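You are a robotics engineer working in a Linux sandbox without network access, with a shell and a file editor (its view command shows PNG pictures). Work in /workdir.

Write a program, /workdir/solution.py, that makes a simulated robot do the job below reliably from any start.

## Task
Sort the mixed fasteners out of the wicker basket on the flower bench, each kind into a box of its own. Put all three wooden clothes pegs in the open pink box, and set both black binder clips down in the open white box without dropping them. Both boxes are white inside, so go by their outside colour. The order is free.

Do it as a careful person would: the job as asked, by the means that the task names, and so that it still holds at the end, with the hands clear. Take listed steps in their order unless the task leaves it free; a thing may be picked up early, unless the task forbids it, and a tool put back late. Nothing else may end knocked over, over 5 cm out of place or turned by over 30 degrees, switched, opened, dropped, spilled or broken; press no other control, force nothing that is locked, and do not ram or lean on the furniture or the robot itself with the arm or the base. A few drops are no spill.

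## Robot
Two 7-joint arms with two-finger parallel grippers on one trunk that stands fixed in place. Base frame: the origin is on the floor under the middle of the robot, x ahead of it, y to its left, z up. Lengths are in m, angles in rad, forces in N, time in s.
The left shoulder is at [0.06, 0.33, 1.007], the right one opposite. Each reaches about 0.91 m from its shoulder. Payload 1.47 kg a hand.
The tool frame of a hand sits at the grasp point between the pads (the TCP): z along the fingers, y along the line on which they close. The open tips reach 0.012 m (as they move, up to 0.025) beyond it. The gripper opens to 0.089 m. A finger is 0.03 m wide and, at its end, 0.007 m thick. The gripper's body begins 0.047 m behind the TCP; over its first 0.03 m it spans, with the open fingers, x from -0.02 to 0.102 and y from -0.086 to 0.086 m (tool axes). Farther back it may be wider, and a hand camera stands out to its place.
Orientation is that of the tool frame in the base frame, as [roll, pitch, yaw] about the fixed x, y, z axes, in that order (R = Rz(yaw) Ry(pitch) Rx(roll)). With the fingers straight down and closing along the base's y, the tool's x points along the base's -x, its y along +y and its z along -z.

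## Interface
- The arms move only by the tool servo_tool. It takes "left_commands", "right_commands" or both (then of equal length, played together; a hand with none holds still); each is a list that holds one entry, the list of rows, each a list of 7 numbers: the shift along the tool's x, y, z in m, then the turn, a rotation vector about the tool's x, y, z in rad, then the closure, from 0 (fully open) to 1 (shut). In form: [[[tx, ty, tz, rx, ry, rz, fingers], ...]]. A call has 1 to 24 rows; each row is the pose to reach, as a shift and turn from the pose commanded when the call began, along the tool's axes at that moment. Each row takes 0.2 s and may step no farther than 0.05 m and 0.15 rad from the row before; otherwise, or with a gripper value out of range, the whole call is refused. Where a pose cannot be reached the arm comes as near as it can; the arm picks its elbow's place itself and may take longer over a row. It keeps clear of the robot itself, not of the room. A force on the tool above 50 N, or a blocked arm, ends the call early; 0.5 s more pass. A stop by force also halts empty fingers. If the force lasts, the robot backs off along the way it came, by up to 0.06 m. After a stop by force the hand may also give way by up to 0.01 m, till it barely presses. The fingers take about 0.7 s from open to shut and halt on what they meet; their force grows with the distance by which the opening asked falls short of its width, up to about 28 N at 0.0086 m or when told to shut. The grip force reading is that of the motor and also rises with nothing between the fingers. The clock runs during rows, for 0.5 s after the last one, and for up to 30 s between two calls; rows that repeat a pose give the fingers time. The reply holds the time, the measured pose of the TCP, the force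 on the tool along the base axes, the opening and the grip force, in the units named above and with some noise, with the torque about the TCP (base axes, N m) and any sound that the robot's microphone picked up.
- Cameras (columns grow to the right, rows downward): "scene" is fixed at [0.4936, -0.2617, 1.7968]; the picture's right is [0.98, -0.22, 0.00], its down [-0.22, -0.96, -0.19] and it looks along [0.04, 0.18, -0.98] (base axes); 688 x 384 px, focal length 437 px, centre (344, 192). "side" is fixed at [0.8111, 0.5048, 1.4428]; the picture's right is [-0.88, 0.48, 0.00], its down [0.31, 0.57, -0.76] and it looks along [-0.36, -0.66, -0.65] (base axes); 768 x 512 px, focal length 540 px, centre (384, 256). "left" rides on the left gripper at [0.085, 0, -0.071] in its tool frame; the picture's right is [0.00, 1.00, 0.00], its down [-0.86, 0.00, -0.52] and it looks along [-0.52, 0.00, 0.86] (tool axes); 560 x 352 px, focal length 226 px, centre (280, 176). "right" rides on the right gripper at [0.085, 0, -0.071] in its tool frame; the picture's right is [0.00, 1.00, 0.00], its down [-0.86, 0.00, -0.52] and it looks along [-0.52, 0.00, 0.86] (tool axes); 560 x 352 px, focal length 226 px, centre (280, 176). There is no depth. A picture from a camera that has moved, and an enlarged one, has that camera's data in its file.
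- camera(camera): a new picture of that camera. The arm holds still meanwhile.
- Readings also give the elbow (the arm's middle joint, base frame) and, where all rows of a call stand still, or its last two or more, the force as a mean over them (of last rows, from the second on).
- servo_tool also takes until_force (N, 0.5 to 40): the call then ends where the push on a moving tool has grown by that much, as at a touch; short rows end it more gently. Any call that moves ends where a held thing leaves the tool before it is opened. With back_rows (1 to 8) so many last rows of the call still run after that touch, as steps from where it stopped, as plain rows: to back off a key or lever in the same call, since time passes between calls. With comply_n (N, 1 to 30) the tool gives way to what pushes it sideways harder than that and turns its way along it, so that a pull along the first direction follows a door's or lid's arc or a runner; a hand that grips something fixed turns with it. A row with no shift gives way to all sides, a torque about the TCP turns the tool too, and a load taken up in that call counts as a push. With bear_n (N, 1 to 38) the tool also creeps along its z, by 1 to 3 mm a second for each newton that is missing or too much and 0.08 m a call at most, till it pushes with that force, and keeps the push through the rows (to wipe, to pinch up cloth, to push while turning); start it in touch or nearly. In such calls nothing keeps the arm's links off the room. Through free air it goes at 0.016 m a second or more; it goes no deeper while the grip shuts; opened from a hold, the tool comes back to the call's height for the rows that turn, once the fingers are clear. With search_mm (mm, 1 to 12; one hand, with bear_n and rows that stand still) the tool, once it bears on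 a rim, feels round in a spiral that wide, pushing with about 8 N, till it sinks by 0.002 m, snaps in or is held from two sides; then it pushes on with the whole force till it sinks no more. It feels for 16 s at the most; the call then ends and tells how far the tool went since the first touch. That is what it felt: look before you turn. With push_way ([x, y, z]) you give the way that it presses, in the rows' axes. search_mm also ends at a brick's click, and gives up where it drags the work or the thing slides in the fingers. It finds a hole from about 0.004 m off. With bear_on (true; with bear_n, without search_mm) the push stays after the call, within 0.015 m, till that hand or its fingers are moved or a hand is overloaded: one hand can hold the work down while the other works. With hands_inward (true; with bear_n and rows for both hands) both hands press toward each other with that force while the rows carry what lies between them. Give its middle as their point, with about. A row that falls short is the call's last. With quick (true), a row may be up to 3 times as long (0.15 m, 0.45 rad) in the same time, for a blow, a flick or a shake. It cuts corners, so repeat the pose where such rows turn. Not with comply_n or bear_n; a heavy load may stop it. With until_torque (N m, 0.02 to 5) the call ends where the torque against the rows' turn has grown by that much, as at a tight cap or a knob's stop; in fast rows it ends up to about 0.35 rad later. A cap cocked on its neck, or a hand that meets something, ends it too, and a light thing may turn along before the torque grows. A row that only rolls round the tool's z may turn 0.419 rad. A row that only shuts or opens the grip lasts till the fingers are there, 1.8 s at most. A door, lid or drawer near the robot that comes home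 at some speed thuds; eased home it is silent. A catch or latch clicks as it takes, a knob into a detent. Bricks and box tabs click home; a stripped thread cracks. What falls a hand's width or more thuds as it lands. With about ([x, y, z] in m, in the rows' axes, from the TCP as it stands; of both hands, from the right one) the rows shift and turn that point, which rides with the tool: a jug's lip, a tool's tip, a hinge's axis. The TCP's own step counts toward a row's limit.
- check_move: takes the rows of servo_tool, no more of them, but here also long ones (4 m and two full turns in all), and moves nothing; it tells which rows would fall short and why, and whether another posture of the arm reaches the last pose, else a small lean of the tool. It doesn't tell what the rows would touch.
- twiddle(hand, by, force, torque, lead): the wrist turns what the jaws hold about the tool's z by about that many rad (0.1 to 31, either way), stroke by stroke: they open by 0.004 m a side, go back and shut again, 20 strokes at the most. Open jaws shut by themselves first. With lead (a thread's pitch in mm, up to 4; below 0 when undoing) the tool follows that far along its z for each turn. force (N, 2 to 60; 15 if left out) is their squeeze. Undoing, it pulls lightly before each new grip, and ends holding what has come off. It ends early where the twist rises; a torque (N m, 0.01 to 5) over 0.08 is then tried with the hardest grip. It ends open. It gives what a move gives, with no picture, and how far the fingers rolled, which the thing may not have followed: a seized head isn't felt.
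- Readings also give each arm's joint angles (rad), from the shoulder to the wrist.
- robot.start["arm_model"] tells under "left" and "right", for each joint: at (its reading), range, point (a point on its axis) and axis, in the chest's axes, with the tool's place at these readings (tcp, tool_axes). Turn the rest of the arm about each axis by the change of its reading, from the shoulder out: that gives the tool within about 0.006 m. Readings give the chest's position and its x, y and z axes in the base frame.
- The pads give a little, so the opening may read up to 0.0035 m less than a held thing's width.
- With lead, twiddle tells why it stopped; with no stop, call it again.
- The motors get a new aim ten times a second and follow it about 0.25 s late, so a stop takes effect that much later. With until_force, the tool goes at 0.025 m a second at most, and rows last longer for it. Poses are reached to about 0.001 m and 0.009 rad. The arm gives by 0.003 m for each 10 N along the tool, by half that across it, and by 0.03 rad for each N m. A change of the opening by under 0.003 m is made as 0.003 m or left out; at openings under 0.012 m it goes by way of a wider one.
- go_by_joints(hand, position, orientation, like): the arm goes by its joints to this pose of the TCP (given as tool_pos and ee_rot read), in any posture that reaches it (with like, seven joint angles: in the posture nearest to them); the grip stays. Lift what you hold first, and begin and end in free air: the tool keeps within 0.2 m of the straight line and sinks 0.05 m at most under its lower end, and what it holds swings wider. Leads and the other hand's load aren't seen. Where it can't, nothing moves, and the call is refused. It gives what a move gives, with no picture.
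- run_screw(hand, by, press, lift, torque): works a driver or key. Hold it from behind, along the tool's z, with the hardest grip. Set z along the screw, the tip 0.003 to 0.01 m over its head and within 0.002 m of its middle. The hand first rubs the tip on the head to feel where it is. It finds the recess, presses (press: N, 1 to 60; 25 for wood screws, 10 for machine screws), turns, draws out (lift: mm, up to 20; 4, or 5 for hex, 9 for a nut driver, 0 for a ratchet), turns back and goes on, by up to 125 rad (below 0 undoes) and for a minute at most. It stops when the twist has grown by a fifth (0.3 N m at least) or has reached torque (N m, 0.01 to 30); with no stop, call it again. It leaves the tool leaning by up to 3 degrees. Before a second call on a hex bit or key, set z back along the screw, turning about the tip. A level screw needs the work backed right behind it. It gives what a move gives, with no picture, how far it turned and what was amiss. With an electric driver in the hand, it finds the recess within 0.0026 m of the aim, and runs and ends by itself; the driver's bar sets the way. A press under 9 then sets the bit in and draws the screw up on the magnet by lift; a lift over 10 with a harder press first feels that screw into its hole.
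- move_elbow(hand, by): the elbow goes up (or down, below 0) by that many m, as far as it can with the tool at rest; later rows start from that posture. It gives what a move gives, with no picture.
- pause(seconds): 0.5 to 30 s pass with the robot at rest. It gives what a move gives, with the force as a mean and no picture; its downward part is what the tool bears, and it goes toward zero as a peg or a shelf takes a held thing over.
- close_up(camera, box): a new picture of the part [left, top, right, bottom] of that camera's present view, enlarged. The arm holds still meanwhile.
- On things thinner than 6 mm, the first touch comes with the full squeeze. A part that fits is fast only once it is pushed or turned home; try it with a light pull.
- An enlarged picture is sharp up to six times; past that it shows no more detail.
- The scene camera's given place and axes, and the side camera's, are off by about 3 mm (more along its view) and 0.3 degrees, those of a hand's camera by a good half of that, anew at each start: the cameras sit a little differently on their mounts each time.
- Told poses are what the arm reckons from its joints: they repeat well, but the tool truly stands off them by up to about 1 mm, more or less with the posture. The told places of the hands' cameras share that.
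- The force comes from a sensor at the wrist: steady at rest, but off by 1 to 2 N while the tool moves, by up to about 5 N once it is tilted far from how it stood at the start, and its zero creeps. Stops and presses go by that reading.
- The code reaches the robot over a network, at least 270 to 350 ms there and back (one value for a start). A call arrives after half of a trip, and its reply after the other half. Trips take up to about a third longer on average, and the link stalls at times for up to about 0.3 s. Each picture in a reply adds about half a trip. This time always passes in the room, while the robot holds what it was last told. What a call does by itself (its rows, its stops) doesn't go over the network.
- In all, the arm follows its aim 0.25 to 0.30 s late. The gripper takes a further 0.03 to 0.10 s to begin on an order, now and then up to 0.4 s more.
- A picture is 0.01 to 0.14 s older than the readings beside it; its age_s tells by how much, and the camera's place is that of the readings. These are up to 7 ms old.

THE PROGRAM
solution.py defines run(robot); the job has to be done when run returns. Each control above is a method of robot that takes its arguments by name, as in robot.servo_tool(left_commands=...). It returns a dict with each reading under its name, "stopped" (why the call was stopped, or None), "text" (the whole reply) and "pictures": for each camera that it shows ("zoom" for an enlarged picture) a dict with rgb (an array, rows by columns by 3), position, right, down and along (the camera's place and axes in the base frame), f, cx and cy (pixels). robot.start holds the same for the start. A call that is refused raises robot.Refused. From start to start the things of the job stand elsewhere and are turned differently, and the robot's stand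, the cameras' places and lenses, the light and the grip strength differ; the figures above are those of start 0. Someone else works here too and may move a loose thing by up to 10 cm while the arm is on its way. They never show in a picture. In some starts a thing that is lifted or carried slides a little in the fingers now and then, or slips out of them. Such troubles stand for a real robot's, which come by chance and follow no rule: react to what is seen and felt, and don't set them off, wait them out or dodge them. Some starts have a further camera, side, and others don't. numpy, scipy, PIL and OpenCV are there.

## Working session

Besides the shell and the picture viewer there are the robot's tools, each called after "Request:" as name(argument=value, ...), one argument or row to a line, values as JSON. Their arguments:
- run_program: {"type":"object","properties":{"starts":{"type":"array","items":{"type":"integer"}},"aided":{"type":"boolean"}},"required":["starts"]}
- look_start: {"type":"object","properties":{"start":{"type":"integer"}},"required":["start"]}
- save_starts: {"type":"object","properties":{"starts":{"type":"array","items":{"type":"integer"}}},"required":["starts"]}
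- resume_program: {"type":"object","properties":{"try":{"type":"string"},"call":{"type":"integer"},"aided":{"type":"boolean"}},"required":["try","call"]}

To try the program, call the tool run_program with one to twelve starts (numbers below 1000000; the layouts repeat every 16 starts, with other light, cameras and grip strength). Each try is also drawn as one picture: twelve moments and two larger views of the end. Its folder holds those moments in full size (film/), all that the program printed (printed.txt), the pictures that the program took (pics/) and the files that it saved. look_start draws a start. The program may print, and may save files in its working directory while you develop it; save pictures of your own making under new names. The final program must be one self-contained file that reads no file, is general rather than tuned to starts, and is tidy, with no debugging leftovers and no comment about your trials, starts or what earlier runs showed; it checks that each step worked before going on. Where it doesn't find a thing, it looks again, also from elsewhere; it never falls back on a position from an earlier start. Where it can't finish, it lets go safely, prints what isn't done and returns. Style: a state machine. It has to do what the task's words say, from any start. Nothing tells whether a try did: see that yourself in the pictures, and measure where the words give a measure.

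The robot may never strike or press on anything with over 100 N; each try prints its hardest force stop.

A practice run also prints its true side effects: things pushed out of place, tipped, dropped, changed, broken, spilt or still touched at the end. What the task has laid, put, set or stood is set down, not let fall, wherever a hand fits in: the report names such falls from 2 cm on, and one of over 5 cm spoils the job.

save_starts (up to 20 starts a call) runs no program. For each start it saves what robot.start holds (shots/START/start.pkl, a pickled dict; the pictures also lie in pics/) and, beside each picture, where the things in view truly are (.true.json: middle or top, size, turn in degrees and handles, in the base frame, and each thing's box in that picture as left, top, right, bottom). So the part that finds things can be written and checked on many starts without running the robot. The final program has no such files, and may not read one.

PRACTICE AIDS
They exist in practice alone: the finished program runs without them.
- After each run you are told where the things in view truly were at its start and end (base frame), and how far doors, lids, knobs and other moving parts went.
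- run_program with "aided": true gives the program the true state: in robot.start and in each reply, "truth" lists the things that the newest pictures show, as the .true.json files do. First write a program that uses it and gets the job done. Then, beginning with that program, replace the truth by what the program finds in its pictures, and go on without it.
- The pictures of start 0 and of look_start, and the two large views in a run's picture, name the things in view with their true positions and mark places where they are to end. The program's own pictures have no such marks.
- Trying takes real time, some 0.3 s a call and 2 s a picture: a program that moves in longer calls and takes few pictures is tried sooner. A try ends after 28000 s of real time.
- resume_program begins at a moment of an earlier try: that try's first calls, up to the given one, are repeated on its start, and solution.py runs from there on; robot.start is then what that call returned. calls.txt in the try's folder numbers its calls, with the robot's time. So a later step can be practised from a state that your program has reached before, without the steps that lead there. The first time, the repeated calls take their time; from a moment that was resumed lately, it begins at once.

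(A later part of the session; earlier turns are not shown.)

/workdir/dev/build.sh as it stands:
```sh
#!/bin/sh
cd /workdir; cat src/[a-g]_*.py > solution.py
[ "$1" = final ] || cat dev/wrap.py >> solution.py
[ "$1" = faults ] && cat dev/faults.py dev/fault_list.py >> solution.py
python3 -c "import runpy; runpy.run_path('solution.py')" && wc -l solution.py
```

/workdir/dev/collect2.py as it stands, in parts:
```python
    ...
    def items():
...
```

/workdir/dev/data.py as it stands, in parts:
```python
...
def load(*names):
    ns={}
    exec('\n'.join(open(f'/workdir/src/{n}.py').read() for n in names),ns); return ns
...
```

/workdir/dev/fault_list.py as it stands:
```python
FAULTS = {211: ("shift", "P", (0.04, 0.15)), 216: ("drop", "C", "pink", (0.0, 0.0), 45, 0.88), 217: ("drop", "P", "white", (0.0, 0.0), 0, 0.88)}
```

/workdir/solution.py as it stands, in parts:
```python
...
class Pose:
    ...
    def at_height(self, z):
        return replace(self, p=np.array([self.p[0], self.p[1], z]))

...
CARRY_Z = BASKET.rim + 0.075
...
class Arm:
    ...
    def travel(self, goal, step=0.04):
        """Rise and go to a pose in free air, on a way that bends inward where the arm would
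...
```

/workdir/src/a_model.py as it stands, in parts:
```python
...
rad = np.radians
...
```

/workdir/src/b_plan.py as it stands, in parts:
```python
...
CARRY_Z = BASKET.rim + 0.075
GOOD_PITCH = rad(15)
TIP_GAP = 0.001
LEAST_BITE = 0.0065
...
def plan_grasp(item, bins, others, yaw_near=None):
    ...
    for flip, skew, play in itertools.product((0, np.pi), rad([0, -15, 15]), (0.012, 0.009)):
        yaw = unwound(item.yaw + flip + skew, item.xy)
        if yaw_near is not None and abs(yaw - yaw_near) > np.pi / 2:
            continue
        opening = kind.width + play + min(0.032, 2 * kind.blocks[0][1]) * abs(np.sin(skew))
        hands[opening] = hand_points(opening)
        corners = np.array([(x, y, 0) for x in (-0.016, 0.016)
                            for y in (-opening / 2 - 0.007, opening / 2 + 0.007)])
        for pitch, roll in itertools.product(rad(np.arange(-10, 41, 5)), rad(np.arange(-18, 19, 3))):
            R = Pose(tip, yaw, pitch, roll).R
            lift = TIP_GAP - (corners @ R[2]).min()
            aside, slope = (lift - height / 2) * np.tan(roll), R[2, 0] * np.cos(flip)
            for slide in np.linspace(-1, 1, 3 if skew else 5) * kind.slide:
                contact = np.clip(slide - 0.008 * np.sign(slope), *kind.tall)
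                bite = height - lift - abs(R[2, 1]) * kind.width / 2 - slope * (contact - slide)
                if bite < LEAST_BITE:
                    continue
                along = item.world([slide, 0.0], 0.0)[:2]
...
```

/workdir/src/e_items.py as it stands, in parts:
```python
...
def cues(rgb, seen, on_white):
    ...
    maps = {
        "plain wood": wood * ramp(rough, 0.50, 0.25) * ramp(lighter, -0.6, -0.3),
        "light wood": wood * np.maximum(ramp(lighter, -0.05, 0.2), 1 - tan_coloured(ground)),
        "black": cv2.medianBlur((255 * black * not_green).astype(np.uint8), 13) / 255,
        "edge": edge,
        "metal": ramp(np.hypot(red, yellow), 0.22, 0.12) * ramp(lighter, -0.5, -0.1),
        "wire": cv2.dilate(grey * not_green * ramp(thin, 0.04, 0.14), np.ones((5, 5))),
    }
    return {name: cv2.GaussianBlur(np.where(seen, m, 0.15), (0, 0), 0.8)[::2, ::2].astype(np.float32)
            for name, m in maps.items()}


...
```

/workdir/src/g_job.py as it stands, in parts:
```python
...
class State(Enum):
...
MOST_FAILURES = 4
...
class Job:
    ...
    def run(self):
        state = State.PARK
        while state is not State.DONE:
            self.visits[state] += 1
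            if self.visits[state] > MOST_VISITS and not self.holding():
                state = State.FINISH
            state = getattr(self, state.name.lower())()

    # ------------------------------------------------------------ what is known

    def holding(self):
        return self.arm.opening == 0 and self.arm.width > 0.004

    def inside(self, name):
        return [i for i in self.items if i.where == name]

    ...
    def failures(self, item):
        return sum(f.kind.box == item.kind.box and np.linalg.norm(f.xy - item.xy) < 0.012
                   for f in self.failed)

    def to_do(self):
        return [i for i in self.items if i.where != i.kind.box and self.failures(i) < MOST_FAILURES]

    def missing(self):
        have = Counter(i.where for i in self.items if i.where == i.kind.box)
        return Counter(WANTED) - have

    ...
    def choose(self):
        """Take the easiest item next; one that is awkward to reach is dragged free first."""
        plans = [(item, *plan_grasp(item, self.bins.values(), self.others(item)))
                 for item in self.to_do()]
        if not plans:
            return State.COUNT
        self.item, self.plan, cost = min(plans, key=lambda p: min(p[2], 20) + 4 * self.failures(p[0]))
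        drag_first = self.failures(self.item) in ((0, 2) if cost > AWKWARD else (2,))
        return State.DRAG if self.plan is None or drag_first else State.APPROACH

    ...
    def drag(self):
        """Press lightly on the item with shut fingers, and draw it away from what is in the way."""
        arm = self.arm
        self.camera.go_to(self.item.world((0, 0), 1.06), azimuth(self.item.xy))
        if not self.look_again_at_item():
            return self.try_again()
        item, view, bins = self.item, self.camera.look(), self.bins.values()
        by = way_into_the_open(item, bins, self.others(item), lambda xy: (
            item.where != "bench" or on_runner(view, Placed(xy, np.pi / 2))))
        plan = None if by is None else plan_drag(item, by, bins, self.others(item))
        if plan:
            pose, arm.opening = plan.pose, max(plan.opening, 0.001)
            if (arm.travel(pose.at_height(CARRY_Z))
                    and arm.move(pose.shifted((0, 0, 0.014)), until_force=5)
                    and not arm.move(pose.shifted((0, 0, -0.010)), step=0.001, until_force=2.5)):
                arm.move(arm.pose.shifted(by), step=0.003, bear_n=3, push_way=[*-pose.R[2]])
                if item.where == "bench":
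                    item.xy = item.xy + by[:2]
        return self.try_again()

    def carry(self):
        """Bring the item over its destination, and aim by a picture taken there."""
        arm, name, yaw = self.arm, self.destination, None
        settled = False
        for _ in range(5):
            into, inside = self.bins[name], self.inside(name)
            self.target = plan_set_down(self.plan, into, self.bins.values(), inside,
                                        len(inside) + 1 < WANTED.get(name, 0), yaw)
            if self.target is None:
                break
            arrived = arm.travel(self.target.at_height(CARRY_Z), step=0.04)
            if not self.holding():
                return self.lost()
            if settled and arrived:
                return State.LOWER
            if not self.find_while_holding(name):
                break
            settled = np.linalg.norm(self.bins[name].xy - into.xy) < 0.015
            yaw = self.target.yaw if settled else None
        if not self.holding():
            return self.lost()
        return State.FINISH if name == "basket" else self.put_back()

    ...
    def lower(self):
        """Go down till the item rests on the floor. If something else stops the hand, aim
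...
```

```bash
cd /workdir && python3 - <<'E'
p='src/g_job.py'; s=open(p).read()
s=s.replace("""        return [i for i in self.items if i.where != i.kind.box and self.failures(i) < MOST_FAILURES]
""","""        \"\"\"What lies in the basket, and whatever of a missing kind has gone astray.\"\"\"
        astray = [i for i in self.items
                  if i.where not in ("basket", i.kind.box) and i.kind.box in self.missing()]
        return [i for i in self.inside("basket") + astray if self.failures(i) < MOST_FAILURES]
""")
s=s.replace("""            state = getattr(self, state.name.lower())()
""","""            try:
                state = getattr(self, state.name.lower())()
            except self.robot.Refused as refusal:
                print("A call was refused:", refusal)
                state = State.DONE if state is State.FINISH else State.FINISH
""")
s=s.replace("""        self.item, self.plan, cost = min(plans, key=lambda p: min(p[2], 20) + 4 * self.failures(p[0]))
""","""        self.item, self.plan, cost = min(
            plans, key=lambda p: min(p[2], 20) + 4 * self.failures(p[0]))
""")
s=s.replace('''"""Press lightly on the item with shut fingers, and draw it away from what is in the way."""''','''"""Press lightly on the item with a fingertip, and draw it into the open."""''')
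s=s.replace("arm.travel(self.target.at_height(CARRY_Z), step=0.04)","arm.travel(self.target.at_height(CARRY_Z))")
s=s.replace("""        arm, name, yaw = self.arm, self.destination, None
        settled = False
""","""        arm, name = self.arm, self.destination
        settled, yaw = False, None
""")
open(p,'w').write(s)
E
dev/build.sh final; awk 'length>100 {print FILENAME": "FNR": "length}' src/*.py; python3 - <<'E'
import ast,re
s=open('/workdir/solution.py').read(); t=ast.parse(s)
names=[n.name for n in ast.walk(t) if isinstance(n,(ast.FunctionDef,ast.ClassDef))]+[x.id for n in t.body if isinstance(n,ast.Assign) for x in n.targets if isinstance(x,ast.Name)]
print([n for n in names if len(re.findall(r'\b'+n+r'\b',s))<2])
E
```

```text
1383 solution.py
src/b_plan.py: 74: 101
src/e_items.py: 87: 101
['park', 'survey', 'calibrate', 'check', 'inspect', 'choose', 'approach', 'release', 'search', 'finish']
```

```bash
cd /workdir && python3 - <<'E'
p='src/b_plan.py'; s=open(p).read()
s=s.replace("""        for pitch, roll in itertools.product(rad(np.arange(-10, 41, 5)), rad(np.arange(-18, 19, 3))):
""","""        for pitch, roll in itertools.product(GRASP_PITCHES, GRASP_ROLLS):
""")
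s=s.replace("""GOOD_PITCH = rad(15)
""","""GRASP_PITCHES = rad(np.arange(-10, 41, 5))
GRASP_ROLLS = rad(np.arange(-18, 19, 3))
GOOD_PITCH = rad(15)
""")
open(p,'w').write(s)
p='src/e_items.py'; s=open(p).read()
s=s.replace("""    return {name: cv2.GaussianBlur(np.where(seen, m, 0.15), (0, 0), 0.8)[::2, ::2].astype(np.float32)
            for name, m in maps.items()}
""","""    maps = {name: np.where(seen, m, 0.15).astype(np.float32) for name, m in maps.items()}
    return {name: cv2.GaussianBlur(m, (0, 0), 0.8)[::2, ::2].copy() for name, m in maps.items()}
""")
open(p,'w').write(s)
E
dev/build.sh; awk 'length>100 {print FILENAME": "FNR": "length}' src/*.py
cat > dev/verdict.py <<'E'
"""Per run: lowest true-item score, biggest set-down offset, unusual events (wrapper runs)."""
import sys,glob,pickle,numpy as np
for g in sys.argv[1:]:
  for run in sorted(glob.glob('/workdir/runs/'+g+'*')):
    N=pickle.load(open(run+'/notes.pkl','rb')); sc={}
    for n in N:
        if n['state'] in('inspect','count','check'):
            for i in n['items']: sc.setdefault((i[0][0],i[1]),[]).append(i[4])
    off=[np.abs(np.array(n['at'][0])-n['target'][0]).max() for n in N if n['state']=='lower']
    w=[round(n['width']*1e3,1) for n in N if n['state']=='grasp']
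    print(run.split('/')[-1],' '.join(f'{a}{b}{min(v):.2f}' for (a,b),v in sorted(sc.items())),'off',round(max(off)*1e3,1),'w',w)
E
python3 dev/verdict.py 021 | cut -c1-170
```

```text
1433 solution.py
021_start101 bC0.88 bP0.92 pP0.88 wC0.71 off 3.2 w [9.6, 9.6, 32.0, 9.6, 32.8]
021_start102 bC0.82 bP0.86 pP0.85 wC0.69 off 2.6 w [9.7, 9.7, 31.9, 10.4, 32.9]
021_start103 bC0.89 bP0.88 pP0.69 wC0.79 off 3.4 w [9.7, 9.7, 31.9, 10.3, 33.2]
021_start104 bC0.86 bP0.87 pP0.88 wC0.87 off 2.7 w [9.5, 9.5, 32.0, 10.0, 33.7, 32.0, 32.0, 32.0, 32.0, 32.0, 32.0, 32.0, 32.0, 32.0, 32.0, 32.5, 32.0, 32.0, 32.0, 32.0, 
021_start106 bC0.78 bP0.88 pP0.76 wC0.57 off 2.3 w [9.6, 9.6, 32.0, 9.6, 33.6]
021_start97 bC0.85 bP0.81 pP0.87 wC0.58 off 2.7 w [9.6, 9.6, 32.4, 9.6, 33.6]
```

Request:
run_program(
  starts=[104,112,114,115,116,121,123,124,125,126,127,130],
)

```text
start 104: the program ran to its end; ended at 380 s after 142 calls; force stops 0; side effects: none; picture: runs/024_start104/film.png
truly, at the start (base frame, m): clothes peg middle [0.475, 0.08, 0.751], turned -90.0 degrees; gift box middle [0.525, -0.389, 0.788], turned -81.0 degrees; clothes peg middle [0.535, 0.01, 0.751], turned -90.0 degrees; clothes peg middle [0.5, 0.16, 0.751], turned -90.0 degrees; binder clip middle [0.53, 0.095, 0.751], turned -90.0 degrees; gift box middle [0.499, -0.173, 0.788], turned 167.0 degrees; binder clip middle [0.48, 0.01, 0.751], turned -90.0 degrees; wicker basket middle [0.48, 0.1, 0.805], turned -90.0 degrees; clothes peg jaw middle [0.475, 0.075, 0.76], turned to -0.0 degrees (shut 0.0, open 17.0); clothes peg jaw middle [0.5, 0.155, 0.76], turned to -0.0 degrees (shut 0.0, open 17.0); binder clip jaw middle [0.53, 0.09, 0.761], turned to -0.0 degrees (shut 0.0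, open 28.0); binder clip jaw middle [0.48, 0.005, 0.761], turned to -0.0 degrees (shut 0.0, open 28.0); clothes peg jaw middle [0.535, 0.005, 0.76], turned to -0.0 degrees (shut 0.0, open 17.0)
truly, at the end (base frame, m): clothes peg middle [0.506, -0.365, 0.747], turned -128.0 degrees; gift box middle [0.525, -0.389, 0.788], turned -81.0 degrees; clothes peg middle [0.535, -0.372, 0.747], turned -127.0 degrees; clothes peg middle [0.551, -0.397, 0.747], turned -126.0 degrees; binder clip middle [0.523, -0.209, 0.747], turned 122.0 degrees; gift box middle [0.499, -0.173, 0.788], turned 167.0 degrees; binder clip middle [0.513, -0.163, 0.747], turned -149.0 degrees; binder clip jaw middle [0.509, -0.166, 0.757], turned to -0.0 degrees (shut 0.0, open 28.0); binder clip jaw middle [0.521, -0.206, 0.757], turned to -0.0 degrees (shut 0.0, open 28.0); clothes peg jaw middle [0.503, -0.368, 0.756], turned to -0.0 degrees (shut 0.0, open 17.0); clothes peg jaw middle [0.533, -0.376, 0.756], turned to -0.0 degrees (shut 0.0, open 17.0); wicker basket middle [0.48, 0.1, 0.805], turned -90.0 degrees; clothes peg jaw middle [0.549, -0.401, 0.756], turned to -0.0 degrees (shut 0.0, open 17.0); black paper offcut middle [0.757, -0.197, 0.744], its own corners [[0.683, -0.14, 0.756], [0.7, -0.255, 0.751], [0.825, -0.279, 0.741], [0.819, -0.115, 0.74]], 100% lying open
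truly, parts that move: clothes peg jaw turns from 0 (shut) to 17 (open) degrees: -0 at the start, -0 to -0 on the way, -0 at the end; clothes peg jaw turns from 0 (shut) to 17 (open) degrees: -0 at the start, -0 to -0 on the way, -0 at the end; binder clip jaw turns from 0 (shut) to 28 (open) degrees: -0 at the start, -0 to -0 on the way, -0 at the end; binder clip jaw turns from 0 (shut) to 28 (open) degrees: -0 at the start, -0 to -0 on the way, -0 at the end; clothes peg jaw turns from 0 (shut) to 17 (open) degrees: -0 at the start, -0 to -0 on the way, -0 at the end; binder clip jaw turns from 0 (shut) to 28 (open) degrees: -0 at the start, -0 to -0 on the way, -0 at the end; clothes peg jaw turns from 0 (shut) to 17 (open) degrees: -0 at the start, -0 to -0 on the way, -0 at the end; tool drawer slides from 0 (shut) to 300 (open) mm: 0 at the start, 0 to 0 on the way, 0 at the end
Done: three pegs are in the pink box and two clips in the white one.
su grP+ grP grP+ grC+ grP+ grC+ co

start 112: the program ran to its end; ended at 374 s after 142 calls; force stops 0; side effects: none; picture: runs/024_start112/film.png
truly, at the start (base frame, m): clothes peg middle [0.575, 0.08, 0.751], turned -90.0 degrees; gift box middle [0.65, -0.183, 0.788], turned -70.0 degrees; clothes peg middle [0.635, 0.01, 0.751], turned -90.0 degrees; clothes peg middle [0.6, 0.16, 0.751], turned -90.0 degrees; binder clip middle [0.63, 0.095, 0.751], turned -90.0 degrees; gift box middle [0.634, -0.377, 0.788], turned -20.0 degrees; binder clip middle [0.58, 0.01, 0.751], turned -90.0 degrees; wicker basket middle [0.58, 0.1, 0.805], turned -90.0 degrees; clothes peg jaw middle [0.575, 0.075, 0.76], turned to -0.0 degrees (shut 0.0, open 17.0); binder clip jaw middle [0.58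, 0.005, 0.761], turned to -0.0 degrees (shut 0.0, open 28.0); clothes peg jaw middle [0.6, 0.155, 0.76], turned to -0.0 degrees (shut 0.0, open 17.0); binder clip jaw middle [0.63, 0.09, 0.761], turned to -0.0 degrees (shut 0.0, open 28.0)
truly, at the end (base frame, m): clothes peg middle [0.648, -0.213, 0.747], turned 156.0 degrees; gift box middle [0.651, -0.182, 0.788], turned -70.0 degrees; clothes peg middle [0.647, -0.181, 0.747], turned -25.0 degrees; clothes peg middle [0.671, -0.159, 0.747], turned 153.0 degrees; binder clip middle [0.612, -0.335, 0.747], turned -66.0 degrees; gift box middle [0.634, -0.377, 0.788], turned -20.0 degrees; binder clip middle [0.651, -0.37, 0.747], turned -155.0 degrees; binder clip jaw middle [0.614, -0.339, 0.757], turned to -0.0 degrees (shut 0.0, open 28.0); binder clip jaw middle [0.647, -0.372, 0.757], turned to -0.0 degrees (shut 0.0, open 28.0); clothes peg jaw middle [0.644, -0.211, 0.756], turned to -0.0 degrees (shut 0.0, open 17.0); clothes peg jaw middle [0.651, -0.183, 0.756], turned to -0.0 degrees (shut 0.0, open 17.0); clothes peg jaw middle [0.667, -0.157, 0.756], turned to -0.0 degrees (shut 0.0, open 17.0); gold wrapping sheet middle [0.837, -0.373, 0.747], its own corners [[0.749, -0.301, 0.75], [0.765, -0.462, 0.74], [0.924, -0.448, 0.74], [0.91, -0.284, 0.74]], 100% lying open
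truly, parts that move: clothes peg jaw turns from 0 (shut) to 17 (open) degrees: -0 at the start, -0 to -0 on the way, -0 at the end; binder clip jaw turns from 0 (shut) to 28 (open) degrees: -0 at the start, -0 to -0 on the way, -0 at the end; clothes peg jaw turns from 0 (shut) to 17 (open) degrees: -0 at the start, -0 to -0 on the way, -0 at the end; binder clip jaw turns from 0 (shut) to 28 (open) degrees: -0 at the start, -0 to -0 on the way, -0 at the end; binder clip jaw turns from 0 (shut) to 28 (open) degrees: -0 at the start, -0 to -0 on the way, -0 at the end; tool drawer slides from 0 (shut) to 300 (open) mm: 0 at the start, 0 to 0 on the way, 0 at the end; clothes peg jaw turns from 0 (shut) to 17 (open) degrees: -0 at the start, -0 to -0 on the way, -0 at the end; clothes peg jaw turns from 0 (shut) to 17 (open) degrees: -0 at the start, -0 to -0 on the way, -0 at the end
Done: three pegs are in the pink box and two clips in the white one.
su grP+ grP+ grC+ grP grP+ grC+ co

start 114: the program ran to its end; ended at 345 s after 130 calls; force stops 0; side effects: none; picture: runs/024_start114/film.png
truly, at the start (base frame, m): clothes peg middle [0.525, 0.08, 0.751], turned -90.0 degrees; gift box middle [0.626, -0.262, 0.788], turned -94.0 degrees; clothes peg middle [0.585, 0.01, 0.751], turned -90.0 degrees; clothes peg middle [0.55, 0.16, 0.751], turned -90.0 degrees; binder clip middle [0.58, 0.095, 0.751], turned -90.0 degrees; gift box middle [0.449, -0.423, 0.788], turned 0.0 degrees; binder clip middle [0.53, 0.01, 0.751], turned -90.0 degrees; wicker basket middle [0.53, 0.1, 0.805], turned -90.0 degrees; binder clip jaw middle [0.53, 0.005, 0.761], turned to -0.0 degrees (shut 0.0, open 28.0); clothes peg jaw middle [0.585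, 0.005, 0.76], turned to -0.0 degrees (shut 0.0, open 17.0); clothes peg jaw middle [0.525, 0.075, 0.76], turned to -0.0 degrees (shut 0.0, open 17.0); clothes peg jaw middle [0.55, 0.155, 0.76], turned to -0.0 degrees (shut 0.0, open 17.0); binder clip jaw middle [0.58, 0.09, 0.761], turned to -0.0 degrees (shut 0.0, open 28.0)
truly, at the end (base frame, m): clothes peg middle [0.655, -0.278, 0.747], turned -137.0 degrees; gift box middle [0.627, -0.263, 0.788], turned -94.0 degrees; clothes peg middle [0.64, -0.247, 0.747], turned -139.0 degrees; clothes peg middle [0.617, -0.236, 0.747], turned -140.0 degrees; binder clip middle [0.435, -0.439, 0.747], turned 47.0 degrees; gift box middle [0.449, -0.423, 0.788], turned 0.0 degrees; binder clip middle [0.481, -0.391, 0.747], turned -134.0 degrees; binder clip jaw middle [0.438, -0.436, 0.757], turned to -0.0 degrees (shut 0.0, open 28.0); binder clip jaw middle [0.478, -0.394, 0.757], turned to -0.0 degrees (shut 0.0, open 28.0); clothes peg jaw middle [0.614, -0.239, 0.756], turned to -0.0 degrees (shut 0.0, open 17.0); clothes peg jaw middle [0.652, -0.281, 0.756], turned to -0.0 degrees (shut 0.0, open 17.0); clothes peg jaw middle [0.637, -0.249, 0.756], turned to -0.0 degrees (shut 0.0, open 17.0)
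truly, parts that move: binder clip jaw turns from 0 (shut) to 28 (open) degrees: -0 at the start, -0 to -0 on the way, -0 at the end; clothes peg jaw turns from 0 (shut) to 17 (open) degrees: -0 at the start, -0 to -0 on the way, -0 at the end; clothes peg jaw turns from 0 (shut) to 17 (open) degrees: -0 at the start, -0 to -0 on the way, -0 at the end; clothes peg jaw turns from 0 (shut) to 17 (open) degrees: -0 at the start, -0 to -0 on the way, -0 at the end; binder clip jaw turns from 0 (shut) to 28 (open) degrees: -0 at the start, -0 to -0 on the way, -0 at the end; tool drawer slides from 0 (shut) to 300 (open) mm: 0 at the start, 0 to 0 on the way, 0 at the end; binder clip jaw turns from 0 (shut) to 28 (open) degrees: -0 at the start, -0 to -0 on the way, -0 at the end; ribbon drawer slides from 0 (shut) to 300 (open) mm: 0 at the start, 0 to 0 on the way, 0 at the end
Done: three pegs are in the pink box and two clips in the white one.
su grP+ grP+ grC+ grP+ grC+ co

start 115: the program ran to its end; ended at 358 s after 132 calls; force stops 0; side effects: none; picture: runs/024_start115/film.png
truly, at the start (base frame, m): clothes peg middle [0.575, 0.03, 0.751], turned -90.0 degrees; gift box middle [0.57, -0.436, 0.788], turned -19.0 degrees; clothes peg middle [0.635, -0.04, 0.751], turned -90.0 degrees; clothes peg middle [0.6, 0.11, 0.751], turned -90.0 degrees; binder clip middle [0.63, 0.045, 0.751], turned -90.0 degrees; gift box middle [0.52, -0.25, 0.788], turned -90.0 degrees; binder clip middle [0.58, -0.04, 0.751], turned -90.0 degrees; wicker basket middle [0.58, 0.05, 0.805], turned -90.0 degrees; clothes peg jaw middle [0.575, 0.026, 0.76], turned to -0.0 degrees (shut 0.0, open 17.0); clothes peg jaw middle [0.6, 0.106, 0.76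], turned to -0.0 degrees (shut 0.0, open 17.0); binder clip jaw middle [0.58, -0.044, 0.761], turned to -0.0 degrees (shut 0.0, open 28.0); binder clip jaw middle [0.63, 0.041, 0.761], turned to -0.0 degrees (shut 0.0, open 28.0); clothes peg jaw middle [0.635, -0.044, 0.76], turned to -0.0 degrees (shut 0.0, open 17.0)
truly, at the end (base frame, m): clothes peg middle [0.566, -0.406, 0.747], turned -156.0 degrees; gift box middle [0.57, -0.436, 0.788], turned -20.0 degrees; clothes peg middle [0.586, -0.425, 0.747], turned -153.0 degrees; clothes peg middle [0.592, -0.459, 0.747], turned -153.0 degrees; binder clip middle [0.503, -0.269, 0.747], turned 46.0 degrees; gift box middle [0.52, -0.25, 0.788], turned -90.0 degrees; binder clip middle [0.552, -0.217, 0.747], turned -135.0 degrees; binder clip jaw middle [0.506, -0.266, 0.757], turned to -0.0 degrees (shut 0.0, open 28.0); binder clip jaw middle [0.549, -0.22, 0.757], turned to -0.0 degrees (shut 0.0, open 28.0); clothes peg jaw middle [0.562, -0.408, 0.756], turned to -0.0 degrees (shut 0.0, open 17.0); clothes peg jaw middle [0.583, -0.427, 0.756], turned to -0.0 degrees (shut 0.0, open 17.0); clothes peg jaw middle [0.588, -0.461, 0.756], turned to -0.0 degrees (shut 0.0, open 17.0); wicker basket middle [0.58, 0.05, 0.805], turned -90.0 degrees
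truly, parts that move: clothes peg jaw turns from 0 (shut) to 17 (open) degrees: -0 at the start, -0 to -0 on the way, -0 at the end; clothes peg jaw turns from 0 (shut) to 17 (open) degrees: -0 at the start, -0 to -0 on the way, -0 at the end; binder clip jaw turns from 0 (shut) to 28 (open) degrees: -0 at the start, -0 to -0 on the way, -0 at the end; binder clip jaw turns from 0 (shut) to 28 (open) degrees: -0 at the start, -0 to -0 on the way, -0 at the end; clothes peg jaw turns from 0 (shut) to 17 (open) degrees: -0 at the start, -0 to -0 on the way, -0 at the end; tool drawer slides from 0 (shut) to 300 (open) mm: 0 at the start, 0 to 0 on the way, 0 at the end; ribbon drawer slides from 0 (shut) to 300 (open) mm: 0 at the start, 0 to 0 on the way, 0 at the end; clothes peg jaw turns from 0 (shut) to 17 (open) degrees: -0 at the start, -0 to -0 on the way, -0 at the end
Done: three pegs are in the pink box and two clips in the white one.
su grP+ grP+ grC+ grP+ grC+ co

start 116: the program ran to its end; ended at 342 s after 130 calls; force stops 0; side effects: none; picture: runs/024_start116/film.png
truly, at the start (base frame, m): clothes peg middle [0.525, 0.08, 0.751], turned -90.0 degrees; gift box middle [0.63, -0.2, 0.788], turned -90.0 degrees; clothes peg middle [0.585, 0.01, 0.751], turned -90.0 degrees; clothes peg middle [0.55, 0.16, 0.751], turned -90.0 degrees; binder clip middle [0.58, 0.095, 0.751], turned -90.0 degrees; gift box middle [0.456, -0.31, 0.788], turned 129.0 degrees; binder clip middle [0.53, 0.01, 0.751], turned -90.0 degrees; wicker basket middle [0.53, 0.1, 0.805], turned -90.0 degrees; clothes peg jaw middle [0.525, 0.075, 0.76], turned to -0.0 degrees (shut 0.0, open 17.0); clothes peg jaw middle [0.55, 0.155, 0.76],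 turned to -0.0 degrees (shut 0.0, open 17.0); binder clip jaw middle [0.53, 0.005, 0.761], turned to -0.0 degrees (shut 0.0, open 28.0); binder clip jaw middle [0.58, 0.09, 0.761], turned to -0.0 degrees (shut 0.0, open 28.0); clothes peg jaw middle [0.585, 0.005, 0.76], turned to -0.0 degrees (shut 0.0, open 17.0)
truly, at the end (base frame, m): clothes peg middle [0.657, -0.213, 0.747], turned -134.0 degrees; gift box middle [0.63, -0.2, 0.788], turned -90.0 degrees; clothes peg middle [0.645, -0.186, 0.747], turned -135.0 degrees; clothes peg middle [0.618, -0.174, 0.747], turned -136.0 degrees; binder clip middle [0.456, -0.332, 0.747], turned 86.0 degrees; gift box middle [0.456, -0.31, 0.788], turned 129.0 degrees; binder clip middle [0.461, -0.266, 0.747], turned -96.0 degrees; binder clip jaw middle [0.456, -0.327, 0.757], turned to -0.0 degrees (shut 0.0, open 28.0); binder clip jaw middle [0.461, -0.27, 0.757], turned to -0.0 degrees (shut 0.0, open 28.0); clothes peg jaw middle [0.615, -0.177, 0.756], turned to -0.0 degrees (shut 0.0, open 17.0); clothes peg jaw middle [0.642, -0.189, 0.756], turned to -0.0 degrees (shut 0.0, open 17.0); clothes peg jaw middle [0.654, -0.217, 0.756], turned to -0.0 degrees (shut 0.0, open 17.0)
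truly, parts that move: clothes peg jaw turns from 0 (shut) to 17 (open) degrees: -0 at the start, -0 to -0 on the way, -0 at the end; clothes peg jaw turns from 0 (shut) to 17 (open) degrees: -0 at the start, -0 to -0 on the way, -0 at the end; binder clip jaw turns from 0 (shut) to 28 (open) degrees: -0 at the start, -0 to -0 on the way, -0 at the end; binder clip jaw turns from 0 (shut) to 28 (open) degrees: -0 at the start, -0 to -0 on the way, -0 at the end; clothes peg jaw turns from 0 (shut) to 17 (open) degrees: -0 at the start, -0 to -0 on the way, -0 at the end; binder clip jaw turns from 0 (shut) to 28 (open) degrees: -0 at the start, -0 to -0 on the way, -0 at the end; clothes peg jaw turns from 0 (shut) to 17 (open) degrees: -0 at the start, -0 to -0 on the way, -0 at the end; tool drawer slides from 0 (shut) to 300 (open) mm: 0 at the start, 0 to 0 on the way, 0 at the end
Done: three pegs are in the pink box and two clips in the white one.
su grP+ grP+ grC+ grP+ grC+ co

start 121: the program ran to its end; ended at 349 s after 130 calls; force stops 0; side effects: none; picture: runs/024_start121/film.png
truly, at the start (base frame, m): clothes peg middle [0.525, 0.03, 0.751], turned -90.0 degrees; gift box middle [0.63, -0.25, 0.788], turned -90.0 degrees; clothes peg middle [0.585, -0.04, 0.751], turned -90.0 degrees; clothes peg middle [0.55, 0.11, 0.751], turned -90.0 degrees; binder clip middle [0.58, 0.045, 0.751], turned -90.0 degrees; gift box middle [0.451, -0.336, 0.788], turned -3.0 degrees; binder clip middle [0.53, -0.04, 0.751], turned -90.0 degrees; wicker basket middle [0.53, 0.05, 0.805], turned -90.0 degrees; clothes peg jaw middle [0.55, 0.105, 0.76], turned to -0.0 degrees (shut 0.0, open 17.0); clothes peg jaw middle [0.525,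 0.025, 0.76], turned to -0.0 degrees (shut 0.0, open 17.0); binder clip jaw middle [0.58, 0.04, 0.761], turned to -0.0 degrees (shut 0.0, open 28.0); binder clip jaw middle [0.53, -0.045, 0.761], turned to -0.0 degrees (shut 0.0, open 28.0); clothes peg jaw middle [0.585, -0.045, 0.76], turned to -0.0 degrees (shut 0.0, open 17.0)
truly, at the end (base frame, m): clothes peg middle [0.656, -0.265, 0.747], turned -134.0 degrees; gift box middle [0.63, -0.25, 0.788], turned -90.0 degrees; clothes peg middle [0.64, -0.235, 0.747], turned -134.0 degrees; clothes peg middle [0.615, -0.225, 0.747], turned -136.0 degrees; binder clip middle [0.435, -0.352, 0.747], turned 43.0 degrees; gift box middle [0.451, -0.336, 0.788], turned -3.0 degrees; binder clip middle [0.483, -0.307, 0.747], turned -139.0 degrees; binder clip jaw middle [0.438, -0.348, 0.757], turned to -0.0 degrees (shut 0.0, open 28.0); binder clip jaw middle [0.48, -0.31, 0.757], turned to -0.0 degrees (shut 0.0, open 28.0); clothes peg jaw middle [0.612, -0.228, 0.756], turned to -0.0 degrees (shut 0.0, open 17.0); clothes peg jaw middle [0.637, -0.238, 0.756], turned to -0.0 degrees (shut 0.0, open 17.0); clothes peg jaw middle [0.653, -0.268, 0.756], turned to -0.0 degrees (shut 0.0, open 17.0)
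truly, parts that move: clothes peg jaw turns from 0 (shut) to 17 (open) degrees: -0 at the start, -0 to -0 on the way, -0 at the end; clothes peg jaw turns from 0 (shut) to 17 (open) degrees: -0 at the start, -0 to -0 on the way, -0 at the end; binder clip jaw turns from 0 (shut) to 28 (open) degrees: -0 at the start, -0 to -0 on the way, -0 at the end; binder clip jaw turns from 0 (shut) to 28 (open) degrees: -0 at the start, -0 to -0 on the way, -0 at the end; clothes peg jaw turns from 0 (shut) to 17 (open) degrees: -0 at the start, -0 to -0 on the way, -0 at the end; tool drawer slides from 0 (shut) to 300 (open) mm: 0 at the start, 0 to 0 on the way, 0 at the end; binder clip jaw turns from 0 (shut) to 28 (open) degrees: -0 at the start, -0 to -0 on the way, -0 at the end; clothes peg jaw turns from 0 (shut) to 17 (open) degrees: -0 at the start, -0 to -0 on the way, -0 at the end
Done: three pegs are in the pink box and two clips in the white one.
su grP+ grP+ grC+ grP+ grC+ co

start 123: the program ran to its end; ended at 342 s after 130 calls; force stops 0; side effects: none; picture: runs/024_start123/film.png
truly, at the start (base frame, m): clothes peg middle [0.525, 0.08, 0.751], turned -90.0 degrees; gift box middle [0.63, -0.2, 0.788], turned -90.0 degrees; clothes peg middle [0.585, 0.01, 0.751], turned -90.0 degrees; clothes peg middle [0.55, 0.16, 0.751], turned -90.0 degrees; binder clip middle [0.58, 0.095, 0.751], turned -90.0 degrees; gift box middle [0.471, -0.372, 0.788], turned -94.0 degrees; binder clip middle [0.53, 0.01, 0.751], turned -90.0 degrees; wicker basket middle [0.53, 0.1, 0.805], turned -90.0 degrees; clothes peg jaw middle [0.55, 0.156, 0.76], turned to -0.0 degrees (shut 0.0, open 17.0); clothes peg jaw middle [0.525, 0.076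, 0.76], turned to -0.0 degrees (shut 0.0, open 17.0); binder clip jaw middle [0.58, 0.091, 0.761], turned to -0.0 degrees (shut 0.0, open 28.0); binder clip jaw middle [0.53, 0.006, 0.761], turned to -0.0 degrees (shut 0.0, open 28.0); clothes peg jaw middle [0.585, 0.006, 0.76], turned to -0.0 degrees (shut 0.0, open 17.0)
truly, at the end (base frame, m): clothes peg middle [0.616, -0.171, 0.747], turned -137.0 degrees; gift box middle [0.63, -0.2, 0.788], turned -90.0 degrees; clothes peg middle [0.641, -0.183, 0.747], turned -135.0 degrees; clothes peg middle [0.657, -0.213, 0.747], turned -134.0 degrees; binder clip middle [0.455, -0.386, 0.747], turned 41.0 degrees; gift box middle [0.471, -0.372, 0.788], turned -94.0 degrees; binder clip middle [0.504, -0.342, 0.747], turned -139.0 degrees; binder clip jaw middle [0.458, -0.383, 0.757], turned to -0.0 degrees (shut 0.0, open 28.0); binder clip jaw middle [0.501, -0.345, 0.757], turned to -0.0 degrees (shut 0.0, open 28.0); clothes peg jaw middle [0.613, -0.174, 0.756], turned to -0.0 degrees (shut 0.0, open 17.0); clothes peg jaw middle [0.654, -0.216, 0.756], turned to -0.0 degrees (shut 0.0, open 17.0); clothes peg jaw middle [0.639, -0.186, 0.756], turned to -0.0 degrees (shut 0.0, open 17.0)
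truly, parts that move: clothes peg jaw turns from 0 (shut) to 17 (open) degrees: -0 at the start, -0 to -0 on the way, -0 at the end; clothes peg jaw turns from 0 (shut) to 17 (open) degrees: -0 at the start, -0 to -0 on the way, -0 at the end; binder clip jaw turns from 0 (shut) to 28 (open) degrees: -0 at the start, -0 to -0 on the way, -0 at the end; binder clip jaw turns from 0 (shut) to 28 (open) degrees: -0 at the start, -0 to -0 on the way, -0 at the end; clothes peg jaw turns from 0 (shut) to 17 (open) degrees: -0 at the start, -0 to -0 on the way, -0 at the end; binder clip jaw turns from 0 (shut) to 28 (open) degrees: -0 at the start, -0 to -0 on the way, -0 at the end; tool drawer slides from 0 (shut) to 300 (open) mm: 0 at the start, 0 to 0 on the way, 0 at the end; ribbon drawer slides from 0 (shut) to 300 (open) mm: 0 at the start, 0 to 0 on the way, 0 at the end
Done: three pegs are in the pink box and two clips in the white one.
su grP+ grP+ grC+ grP+ grC+ co

start 124: the program ran to its end; ended at 334 s after 130 calls; force stops 0; side effects: none; picture: runs/024_start124/film.png
truly, at the start (base frame, m): clothes peg middle [0.525, 0.08, 0.751], turned -90.0 degrees; gift box middle [0.63, -0.2, 0.788], turned -90.0 degrees; clothes peg middle [0.585, 0.01, 0.751], turned -90.0 degrees; clothes peg middle [0.55, 0.16, 0.751], turned -90.0 degrees; binder clip middle [0.58, 0.095, 0.751], turned -90.0 degrees; gift box middle [0.477, -0.257, 0.788], turned -179.0 degrees; binder clip middle [0.53, 0.01, 0.751], turned -90.0 degrees; wicker basket middle [0.53, 0.1, 0.805], turned -90.0 degrees; binder clip jaw middle [0.53, 0.006, 0.761], turned to -0.0 degrees (shut 0.0, open 28.0); clothes peg jaw middle [0.525, 0.076, 0.76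], turned to -0.0 degrees (shut 0.0, open 17.0); clothes peg jaw middle [0.55, 0.156, 0.76], turned to -0.0 degrees (shut 0.0, open 17.0); binder clip jaw middle [0.58, 0.091, 0.761], turned to -0.0 degrees (shut 0.0, open 28.0); clothes peg jaw middle [0.585, 0.006, 0.76], turned to -0.0 degrees (shut 0.0, open 17.0)
truly, at the end (base frame, m): clothes peg middle [0.616, -0.172, 0.747], turned -136.0 degrees; gift box middle [0.63, -0.2, 0.788], turned -90.0 degrees; clothes peg middle [0.639, -0.181, 0.747], turned -131.0 degrees; clothes peg middle [0.657, -0.214, 0.747], turned -133.0 degrees; binder clip middle [0.462, -0.274, 0.747], turned 47.0 degrees; gift box middle [0.477, -0.257, 0.788], turned -179.0 degrees; binder clip middle [0.507, -0.225, 0.747], turned -135.0 degrees; binder clip jaw middle [0.465, -0.271, 0.757], turned to -0.0 degrees (shut 0.0, open 28.0); binder clip jaw middle [0.503, -0.228, 0.757], turned to -0.0 degrees (shut 0.0, open 28.0); clothes peg jaw middle [0.613, -0.175, 0.756], turned to -0.0 degrees (shut 0.0, open 17.0); clothes peg jaw middle [0.636, -0.184, 0.756], turned to -0.0 degrees (shut 0.0, open 17.0); clothes peg jaw middle [0.654, -0.217, 0.756], turned to -0.0 degrees (shut 0.0, open 17.0)
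truly, parts that move: binder clip jaw turns from 0 (shut) to 28 (open) degrees: -0 at the start, -0 to -0 on the way, -0 at the end; clothes peg jaw turns from 0 (shut) to 17 (open) degrees: -0 at the start, -0 to -0 on the way, -0 at the end; clothes peg jaw turns from 0 (shut) to 17 (open) degrees: -0 at the start, -0 to -0 on the way, -0 at the end; binder clip jaw turns from 0 (shut) to 28 (open) degrees: -0 at the start, -0 to -0 on the way, -0 at the end; clothes peg jaw turns from 0 (shut) to 17 (open) degrees: -0 at the start, -0 to -0 on the way, -0 at the end; binder clip jaw turns from 0 (shut) to 28 (open) degrees: -0 at the start, -0 to -0 on the way, -0 at the end; tool drawer slides from 0 (shut) to 300 (open) mm: 0 at the start, 0 to 0 on the way, 0 at the end; ribbon drawer slides from 0 (shut) to 300 (open) mm: 0 at the start, 0 to 0 on the way, 0 at the end
Done: three pegs are in the pink box and two clips in the white one.
su grP+ grP+ grC+ grP+ grC+ co

start 125: the program ran to its end; ended at 371 s after 145 calls; force stops 0; side effects: none; picture: runs/024_start125/film.png
truly, at the start (base frame, m): clothes peg middle [0.525, 0.08, 0.751], turned -90.0 degrees; gift box middle [0.63, -0.2, 0.788], turned -90.0 degrees; clothes peg middle [0.585, 0.01, 0.751], turned -90.0 degrees; clothes peg middle [0.55, 0.16, 0.751], turned -90.0 degrees; binder clip middle [0.58, 0.095, 0.751], turned -90.0 degrees; gift box middle [0.446, -0.202, 0.788], turned -29.0 degrees; binder clip middle [0.53, 0.01, 0.751], turned -90.0 degrees; binder clip jaw middle [0.53, 0.005, 0.761], turned to -0.0 degrees (shut 0.0, open 28.0); wicker basket middle [0.53, 0.1, 0.805], turned -90.0 degrees; clothes peg jaw middle [0.585, 0.005, 0.76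], turned to -0.0 degrees (shut 0.0, open 17.0); clothes peg jaw middle [0.525, 0.075, 0.76], turned to -0.0 degrees (shut 0.0, open 17.0); clothes peg jaw middle [0.55, 0.155, 0.76], turned to -0.0 degrees (shut 0.0, open 17.0); binder clip jaw middle [0.58, 0.09, 0.761], turned to -0.0 degrees (shut 0.0, open 28.0)
truly, at the end (base frame, m): clothes peg middle [0.658, -0.215, 0.747], turned -134.0 degrees; gift box middle [0.63, -0.2, 0.788], turned -90.0 degrees; clothes peg middle [0.642, -0.183, 0.747], turned -135.0 degrees; clothes peg middle [0.618, -0.173, 0.747], turned -136.0 degrees; binder clip middle [0.455, -0.225, 0.747], turned 106.0 degrees; gift box middle [0.446, -0.202, 0.788], turned -29.0 degrees; binder clip middle [0.433, -0.161, 0.747], turned -73.0 degrees; binder clip jaw middle [0.435, -0.166, 0.757], turned to -0.0 degrees (shut 0.0, open 28.0); binder clip jaw middle [0.454, -0.221, 0.757], turned to -0.0 degrees (shut 0.0, open 28.0); clothes peg jaw middle [0.615, -0.176, 0.756], turned to -0.0 degrees (shut 0.0, open 17.0); clothes peg jaw middle [0.639, -0.186, 0.756], turned to -0.0 degrees (shut 0.0, open 17.0); clothes peg jaw middle [0.655, -0.218, 0.756], turned to -0.0 degrees (shut 0.0, open 17.0); wicker basket middle [0.53, 0.1, 0.805], turned -90.0 degrees
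truly, parts that move: binder clip jaw turns from 0 (shut) to 28 (open) degrees: -0 at the start, -0 to -0 on the way, -0 at the end; clothes peg jaw turns from 0 (shut) to 17 (open) degrees: -0 at the start, -0 to -0 on the way, -0 at the end; clothes peg jaw turns from 0 (shut) to 17 (open) degrees: -0 at the start, -0 to -0 on the way, -0 at the end; clothes peg jaw turns from 0 (shut) to 17 (open) degrees: -0 at the start, -0 to -0 on the way, -0 at the end; binder clip jaw turns from 0 (shut) to 28 (open) degrees: -0 at the start, -0 to -0 on the way, -0 at the end; tool drawer slides from 0 (shut) to 300 (open) mm: 0 at the start, 0 to 0 on the way, 0 at the end; ribbon drawer slides from 0 (shut) to 300 (open) mm: 0 at the start, 0 to 0 on the way, 0 at the end; clothes peg jaw turns from 0 (shut) to 17 (open) degrees: -0 at the start, -0 to -0 on the way, -0 at the end
Done: three pegs are in the pink box and two clips in the white one.
su grP+ grP grP+ grC+ grP+ grC+ co

start 126: the program ran to its end; ended at 334 s after 130 calls; force stops 0; side effects: none; picture: runs/024_start126/film.png
truly, at the start (base frame, m): clothes peg middle [0.475, 0.08, 0.751], turned -90.0 degrees; gift box middle [0.58, -0.2, 0.788], turned -90.0 degrees; clothes peg middle [0.535, 0.01, 0.751], turned -90.0 degrees; clothes peg middle [0.5, 0.16, 0.751], turned -90.0 degrees; binder clip middle [0.53, 0.095, 0.751], turned -90.0 degrees; gift box middle [0.551, -0.4, 0.788], turned -78.0 degrees; binder clip middle [0.48, 0.01, 0.751], turned -90.0 degrees; wicker basket middle [0.48, 0.1, 0.805], turned -90.0 degrees; binder clip jaw middle [0.48, 0.005, 0.761], turned to -0.0 degrees (shut 0.0, open 28.0); clothes peg jaw middle [0.475, 0.075, 0.76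], turned to -0.0 degrees (shut 0.0, open 17.0); clothes peg jaw middle [0.535, 0.005, 0.76], turned to -0.0 degrees (shut 0.0, open 17.0); clothes peg jaw middle [0.5, 0.155, 0.76], turned to -0.0 degrees (shut 0.0, open 17.0); binder clip jaw middle [0.53, 0.09, 0.761], turned to -0.0 degrees (shut 0.0, open 28.0)
truly, at the end (base frame, m): clothes peg middle [0.568, -0.173, 0.747], turned -136.0 degrees; gift box middle [0.58, -0.2, 0.788], turned -90.0 degrees; clothes peg middle [0.594, -0.185, 0.747], turned -136.0 degrees; clothes peg middle [0.609, -0.214, 0.747], turned -133.0 degrees; binder clip middle [0.541, -0.418, 0.747], turned 59.0 degrees; gift box middle [0.551, -0.4, 0.788], turned -78.0 degrees; binder clip middle [0.575, -0.363, 0.747], turned -123.0 degrees; binder clip jaw middle [0.543, -0.414, 0.757], turned to -0.0 degrees (shut 0.0, open 28.0); binder clip jaw middle [0.572, -0.367, 0.757], turned to -0.0 degrees (shut 0.0, open 28.0); clothes peg jaw middle [0.606, -0.217, 0.756], turned to -0.0 degrees (shut 0.0, open 17.0); clothes peg jaw middle [0.591, -0.188, 0.756], turned to -0.0 degrees (shut 0.0, open 17.0); clothes peg jaw middle [0.565, -0.176, 0.756], turned to -0.0 degrees (shut 0.0, open 17.0); gold wrapping sheet middle [0.737, -0.373, 0.747], its own corners [[0.649, -0.301, 0.75], [0.665, -0.462, 0.74], [0.824, -0.448, 0.74], [0.81, -0.284, 0.74]], 100% lying open; small grey offcut middle [0.79, -0.443, 0.747], its own corners [[0.767, -0.378, 0.754], [0.771, -0.446, 0.745], [0.812, -0.554, 0.741], [0.81, -0.393, 0.753]], 100% lying open
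truly, parts that move: binder clip jaw turns from 0 (shut) to 28 (open) degrees: -0 at the start, -0 to -0 on the way, -0 at the end; clothes peg jaw turns from 0 (shut) to 17 (open) degrees: -0 at the start, -0 to -0 on the way, -0 at the end; clothes peg jaw turns from 0 (shut) to 17 (open) degrees: -0 at the start, -0 to -0 on the way, -0 at the end; clothes peg jaw turns from 0 (shut) to 17 (open) degrees: -0 at the start, -0 to -0 on the way, -0 at the end; binder clip jaw turns from 0 (shut) to 28 (open) degrees: -0 at the start, -0 to -0 on the way, -0 at the end; binder clip jaw turns from 0 (shut) to 28 (open) degrees: -0 at the start, -0 to -0 on the way, -0 at the end; tool drawer slides from 0 (shut) to 300 (open) mm: 0 at the start, 0 to 0 on the way, 0 at the end; clothes peg jaw turns from 0 (shut) to 17 (open) degrees: -0 at the start, -0 to -0 on the way, -0 at the end
Done: three pegs are in the pink box and two clips in the white one.
su grP+ grP+ grC+ grP+ grC+ co

start 127: the program ran to its end; ended at 335 s after 132 calls; force stops 0; side effects: none; picture: runs/024_start127/film.png
truly, at the start (base frame, m): clothes peg middle [0.525, 0.03, 0.751], turned -90.0 degrees; gift box middle [0.63, -0.25, 0.788], turned -90.0 degrees; clothes peg middle [0.585, -0.04, 0.751], turned -90.0 degrees; clothes peg middle [0.55, 0.11, 0.751], turned -90.0 degrees; binder clip middle [0.58, 0.045, 0.751], turned -90.0 degrees; gift box middle [0.462, -0.23, 0.788], turned 103.0 degrees; binder clip middle [0.53, -0.04, 0.751], turned -90.0 degrees; wicker basket middle [0.53, 0.05, 0.805], turned -90.0 degrees; clothes peg jaw middle [0.55, 0.105, 0.76], turned to -0.0 degrees (shut 0.0, open 17.0); clothes peg jaw middle [0.525,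 0.025, 0.76], turned to -0.0 degrees (shut 0.0, open 17.0); binder clip jaw middle [0.58, 0.04, 0.761], turned to -0.0 degrees (shut 0.0, open 28.0); binder clip jaw middle [0.53, -0.045, 0.761], turned to -0.0 degrees (shut 0.0, open 28.0); clothes peg jaw middle [0.585, -0.045, 0.76], turned to -0.0 degrees (shut 0.0, open 17.0)
truly, at the end (base frame, m): clothes peg middle [0.617, -0.223, 0.747], turned -137.0 degrees; gift box middle [0.63, -0.25, 0.788], turned -90.0 degrees; clothes peg middle [0.644, -0.237, 0.747], turned -135.0 degrees; clothes peg middle [0.656, -0.263, 0.747], turned -134.0 degrees; binder clip middle [0.452, -0.251, 0.747], turned 59.0 degrees; gift box middle [0.462, -0.23, 0.788], turned 103.0 degrees; binder clip middle [0.486, -0.193, 0.747], turned -122.0 degrees; binder clip jaw middle [0.454, -0.247, 0.757], turned to -0.0 degrees (shut 0.0, open 28.0); binder clip jaw middle [0.484, -0.197, 0.757], turned to -0.0 degrees (shut 0.0, open 28.0); clothes peg jaw middle [0.614, -0.226, 0.756], turned to -0.0 degrees (shut 0.0, open 17.0); clothes peg jaw middle [0.641, -0.24, 0.756], turned to -0.0 degrees (shut 0.0, open 17.0); clothes peg jaw middle [0.653, -0.266, 0.756], turned to -0.0 degrees (shut 0.0, open 17.0); wicker basket middle [0.53, 0.05, 0.805], turned -90.0 degrees
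truly, parts that move: clothes peg jaw turns from 0 (shut) to 17 (open) degrees: -0 at the start, -0 to -0 on the way, -0 at the end; clothes peg jaw turns from 0 (shut) to 17 (open) degrees: -0 at the start, -0 to -0 on the way, -0 at the end; binder clip jaw turns from 0 (shut) to 28 (open) degrees: -0 at the start, -0 to -0 on the way, -0 at the end; binder clip jaw turns from 0 (shut) to 28 (open) degrees: -0 at the start, -0 to -0 on the way, -0 at the end; clothes peg jaw turns from 0 (shut) to 17 (open) degrees: -0 at the start, -0 to -0 on the way, -0 at the end; binder clip jaw turns from 0 (shut) to 28 (open) degrees: -0 at the start, -0 to -0 on the way, -0 at the end; tool drawer slides from 0 (shut) to 300 (open) mm: 0 at the start, 0 to 0 on the way, 0 at the end; ribbon drawer slides from 0 (shut) to 300 (open) mm: 0 at the start, 0 to 0 on the way, 0 at the end
Done: three pegs are in the pink box and two clips in the white one.
su grP+ grP+ grC+ grP+ grC+ co

start 130: the program ran to its end; ended at 349 s after 130 calls; force stops 0; side effects: none; picture: runs/024_start130/film.png
truly, at the start (base frame, m): clothes peg middle [0.525, 0.08, 0.751], turned -90.0 degrees; gift box middle [0.626, -0.262, 0.788], turned -94.0 degrees; clothes peg middle [0.585, 0.01, 0.751], turned -90.0 degrees; clothes peg middle [0.55, 0.16, 0.751], turned -90.0 degrees; binder clip middle [0.58, 0.095, 0.751], turned -90.0 degrees; gift box middle [0.449, -0.423, 0.788], turned 0.0 degrees; binder clip middle [0.53, 0.01, 0.751], turned -90.0 degrees; wicker basket middle [0.53, 0.1, 0.805], turned -90.0 degrees; clothes peg jaw middle [0.55, 0.156, 0.76], turned to -0.0 degrees (shut 0.0, open 17.0); clothes peg jaw middle [0.525, 0.076, 0.76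], turned to -0.0 degrees (shut 0.0, open 17.0); binder clip jaw middle [0.58, 0.091, 0.761], turned to -0.0 degrees (shut 0.0, open 28.0); binder clip jaw middle [0.53, 0.006, 0.761], turned to -0.0 degrees (shut 0.0, open 28.0); clothes peg jaw middle [0.585, 0.006, 0.76], turned to -0.0 degrees (shut 0.0, open 17.0)
truly, at the end (base frame, m): clothes peg middle [0.653, -0.277, 0.747], turned -138.0 degrees; gift box middle [0.626, -0.262, 0.788], turned -94.0 degrees; clothes peg middle [0.639, -0.249, 0.747], turned -139.0 degrees; clothes peg middle [0.615, -0.234, 0.747], turned -140.0 degrees; binder clip middle [0.433, -0.441, 0.747], turned 47.0 degrees; gift box middle [0.449, -0.423, 0.788], turned 0.0 degrees; binder clip middle [0.48, -0.392, 0.747], turned -134.0 degrees; binder clip jaw middle [0.436, -0.437, 0.757], turned to -0.0 degrees (shut 0.0, open 28.0); binder clip jaw middle [0.476, -0.395, 0.757], turned to -0.0 degrees (shut 0.0, open 28.0); clothes peg jaw middle [0.612, -0.236, 0.756], turned to -0.0 degrees (shut 0.0, open 17.0); clothes peg jaw middle [0.65, -0.28, 0.756], turned to -0.0 degrees (shut 0.0, open 17.0); clothes peg jaw middle [0.636, -0.252, 0.756], turned to -0.0 degrees (shut 0.0, open 17.0)
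truly, parts that move: clothes peg jaw turns from 0 (shut) to 17 (open) degrees: -0 at the start, -0 to -0 on the way, -0 at the end; clothes peg jaw turns from 0 (shut) to 17 (open) degrees: -0 at the start, -0 to -0 on the way, -0 at the end; binder clip jaw turns from 0 (shut) to 28 (open) degrees: -0 at the start, -0 to -0 on the way, -0 at the end; binder clip jaw turns from 0 (shut) to 28 (open) degrees: -0 at the start, -0 to -0 on the way, -0 at the end; clothes peg jaw turns from 0 (shut) to 17 (open) degrees: -0 at the start, -0 to -0 on the way, -0 at the end; tool drawer slides from 0 (shut) to 300 (open) mm: 0 at the start, 0 to 0 on the way, 0 at the end; binder clip jaw turns from 0 (shut) to 28 (open) degrees: -0 at the start, -0 to -0 on the way, -0 at the end; clothes peg jaw turns from 0 (shut) to 17 (open) degrees: -0 at the start, -0 to -0 on the way, -0 at the end
Done: three pegs are in the pink box and two clips in the white one.
su grP+ grP+ grC+ grP+ grC+ co
```

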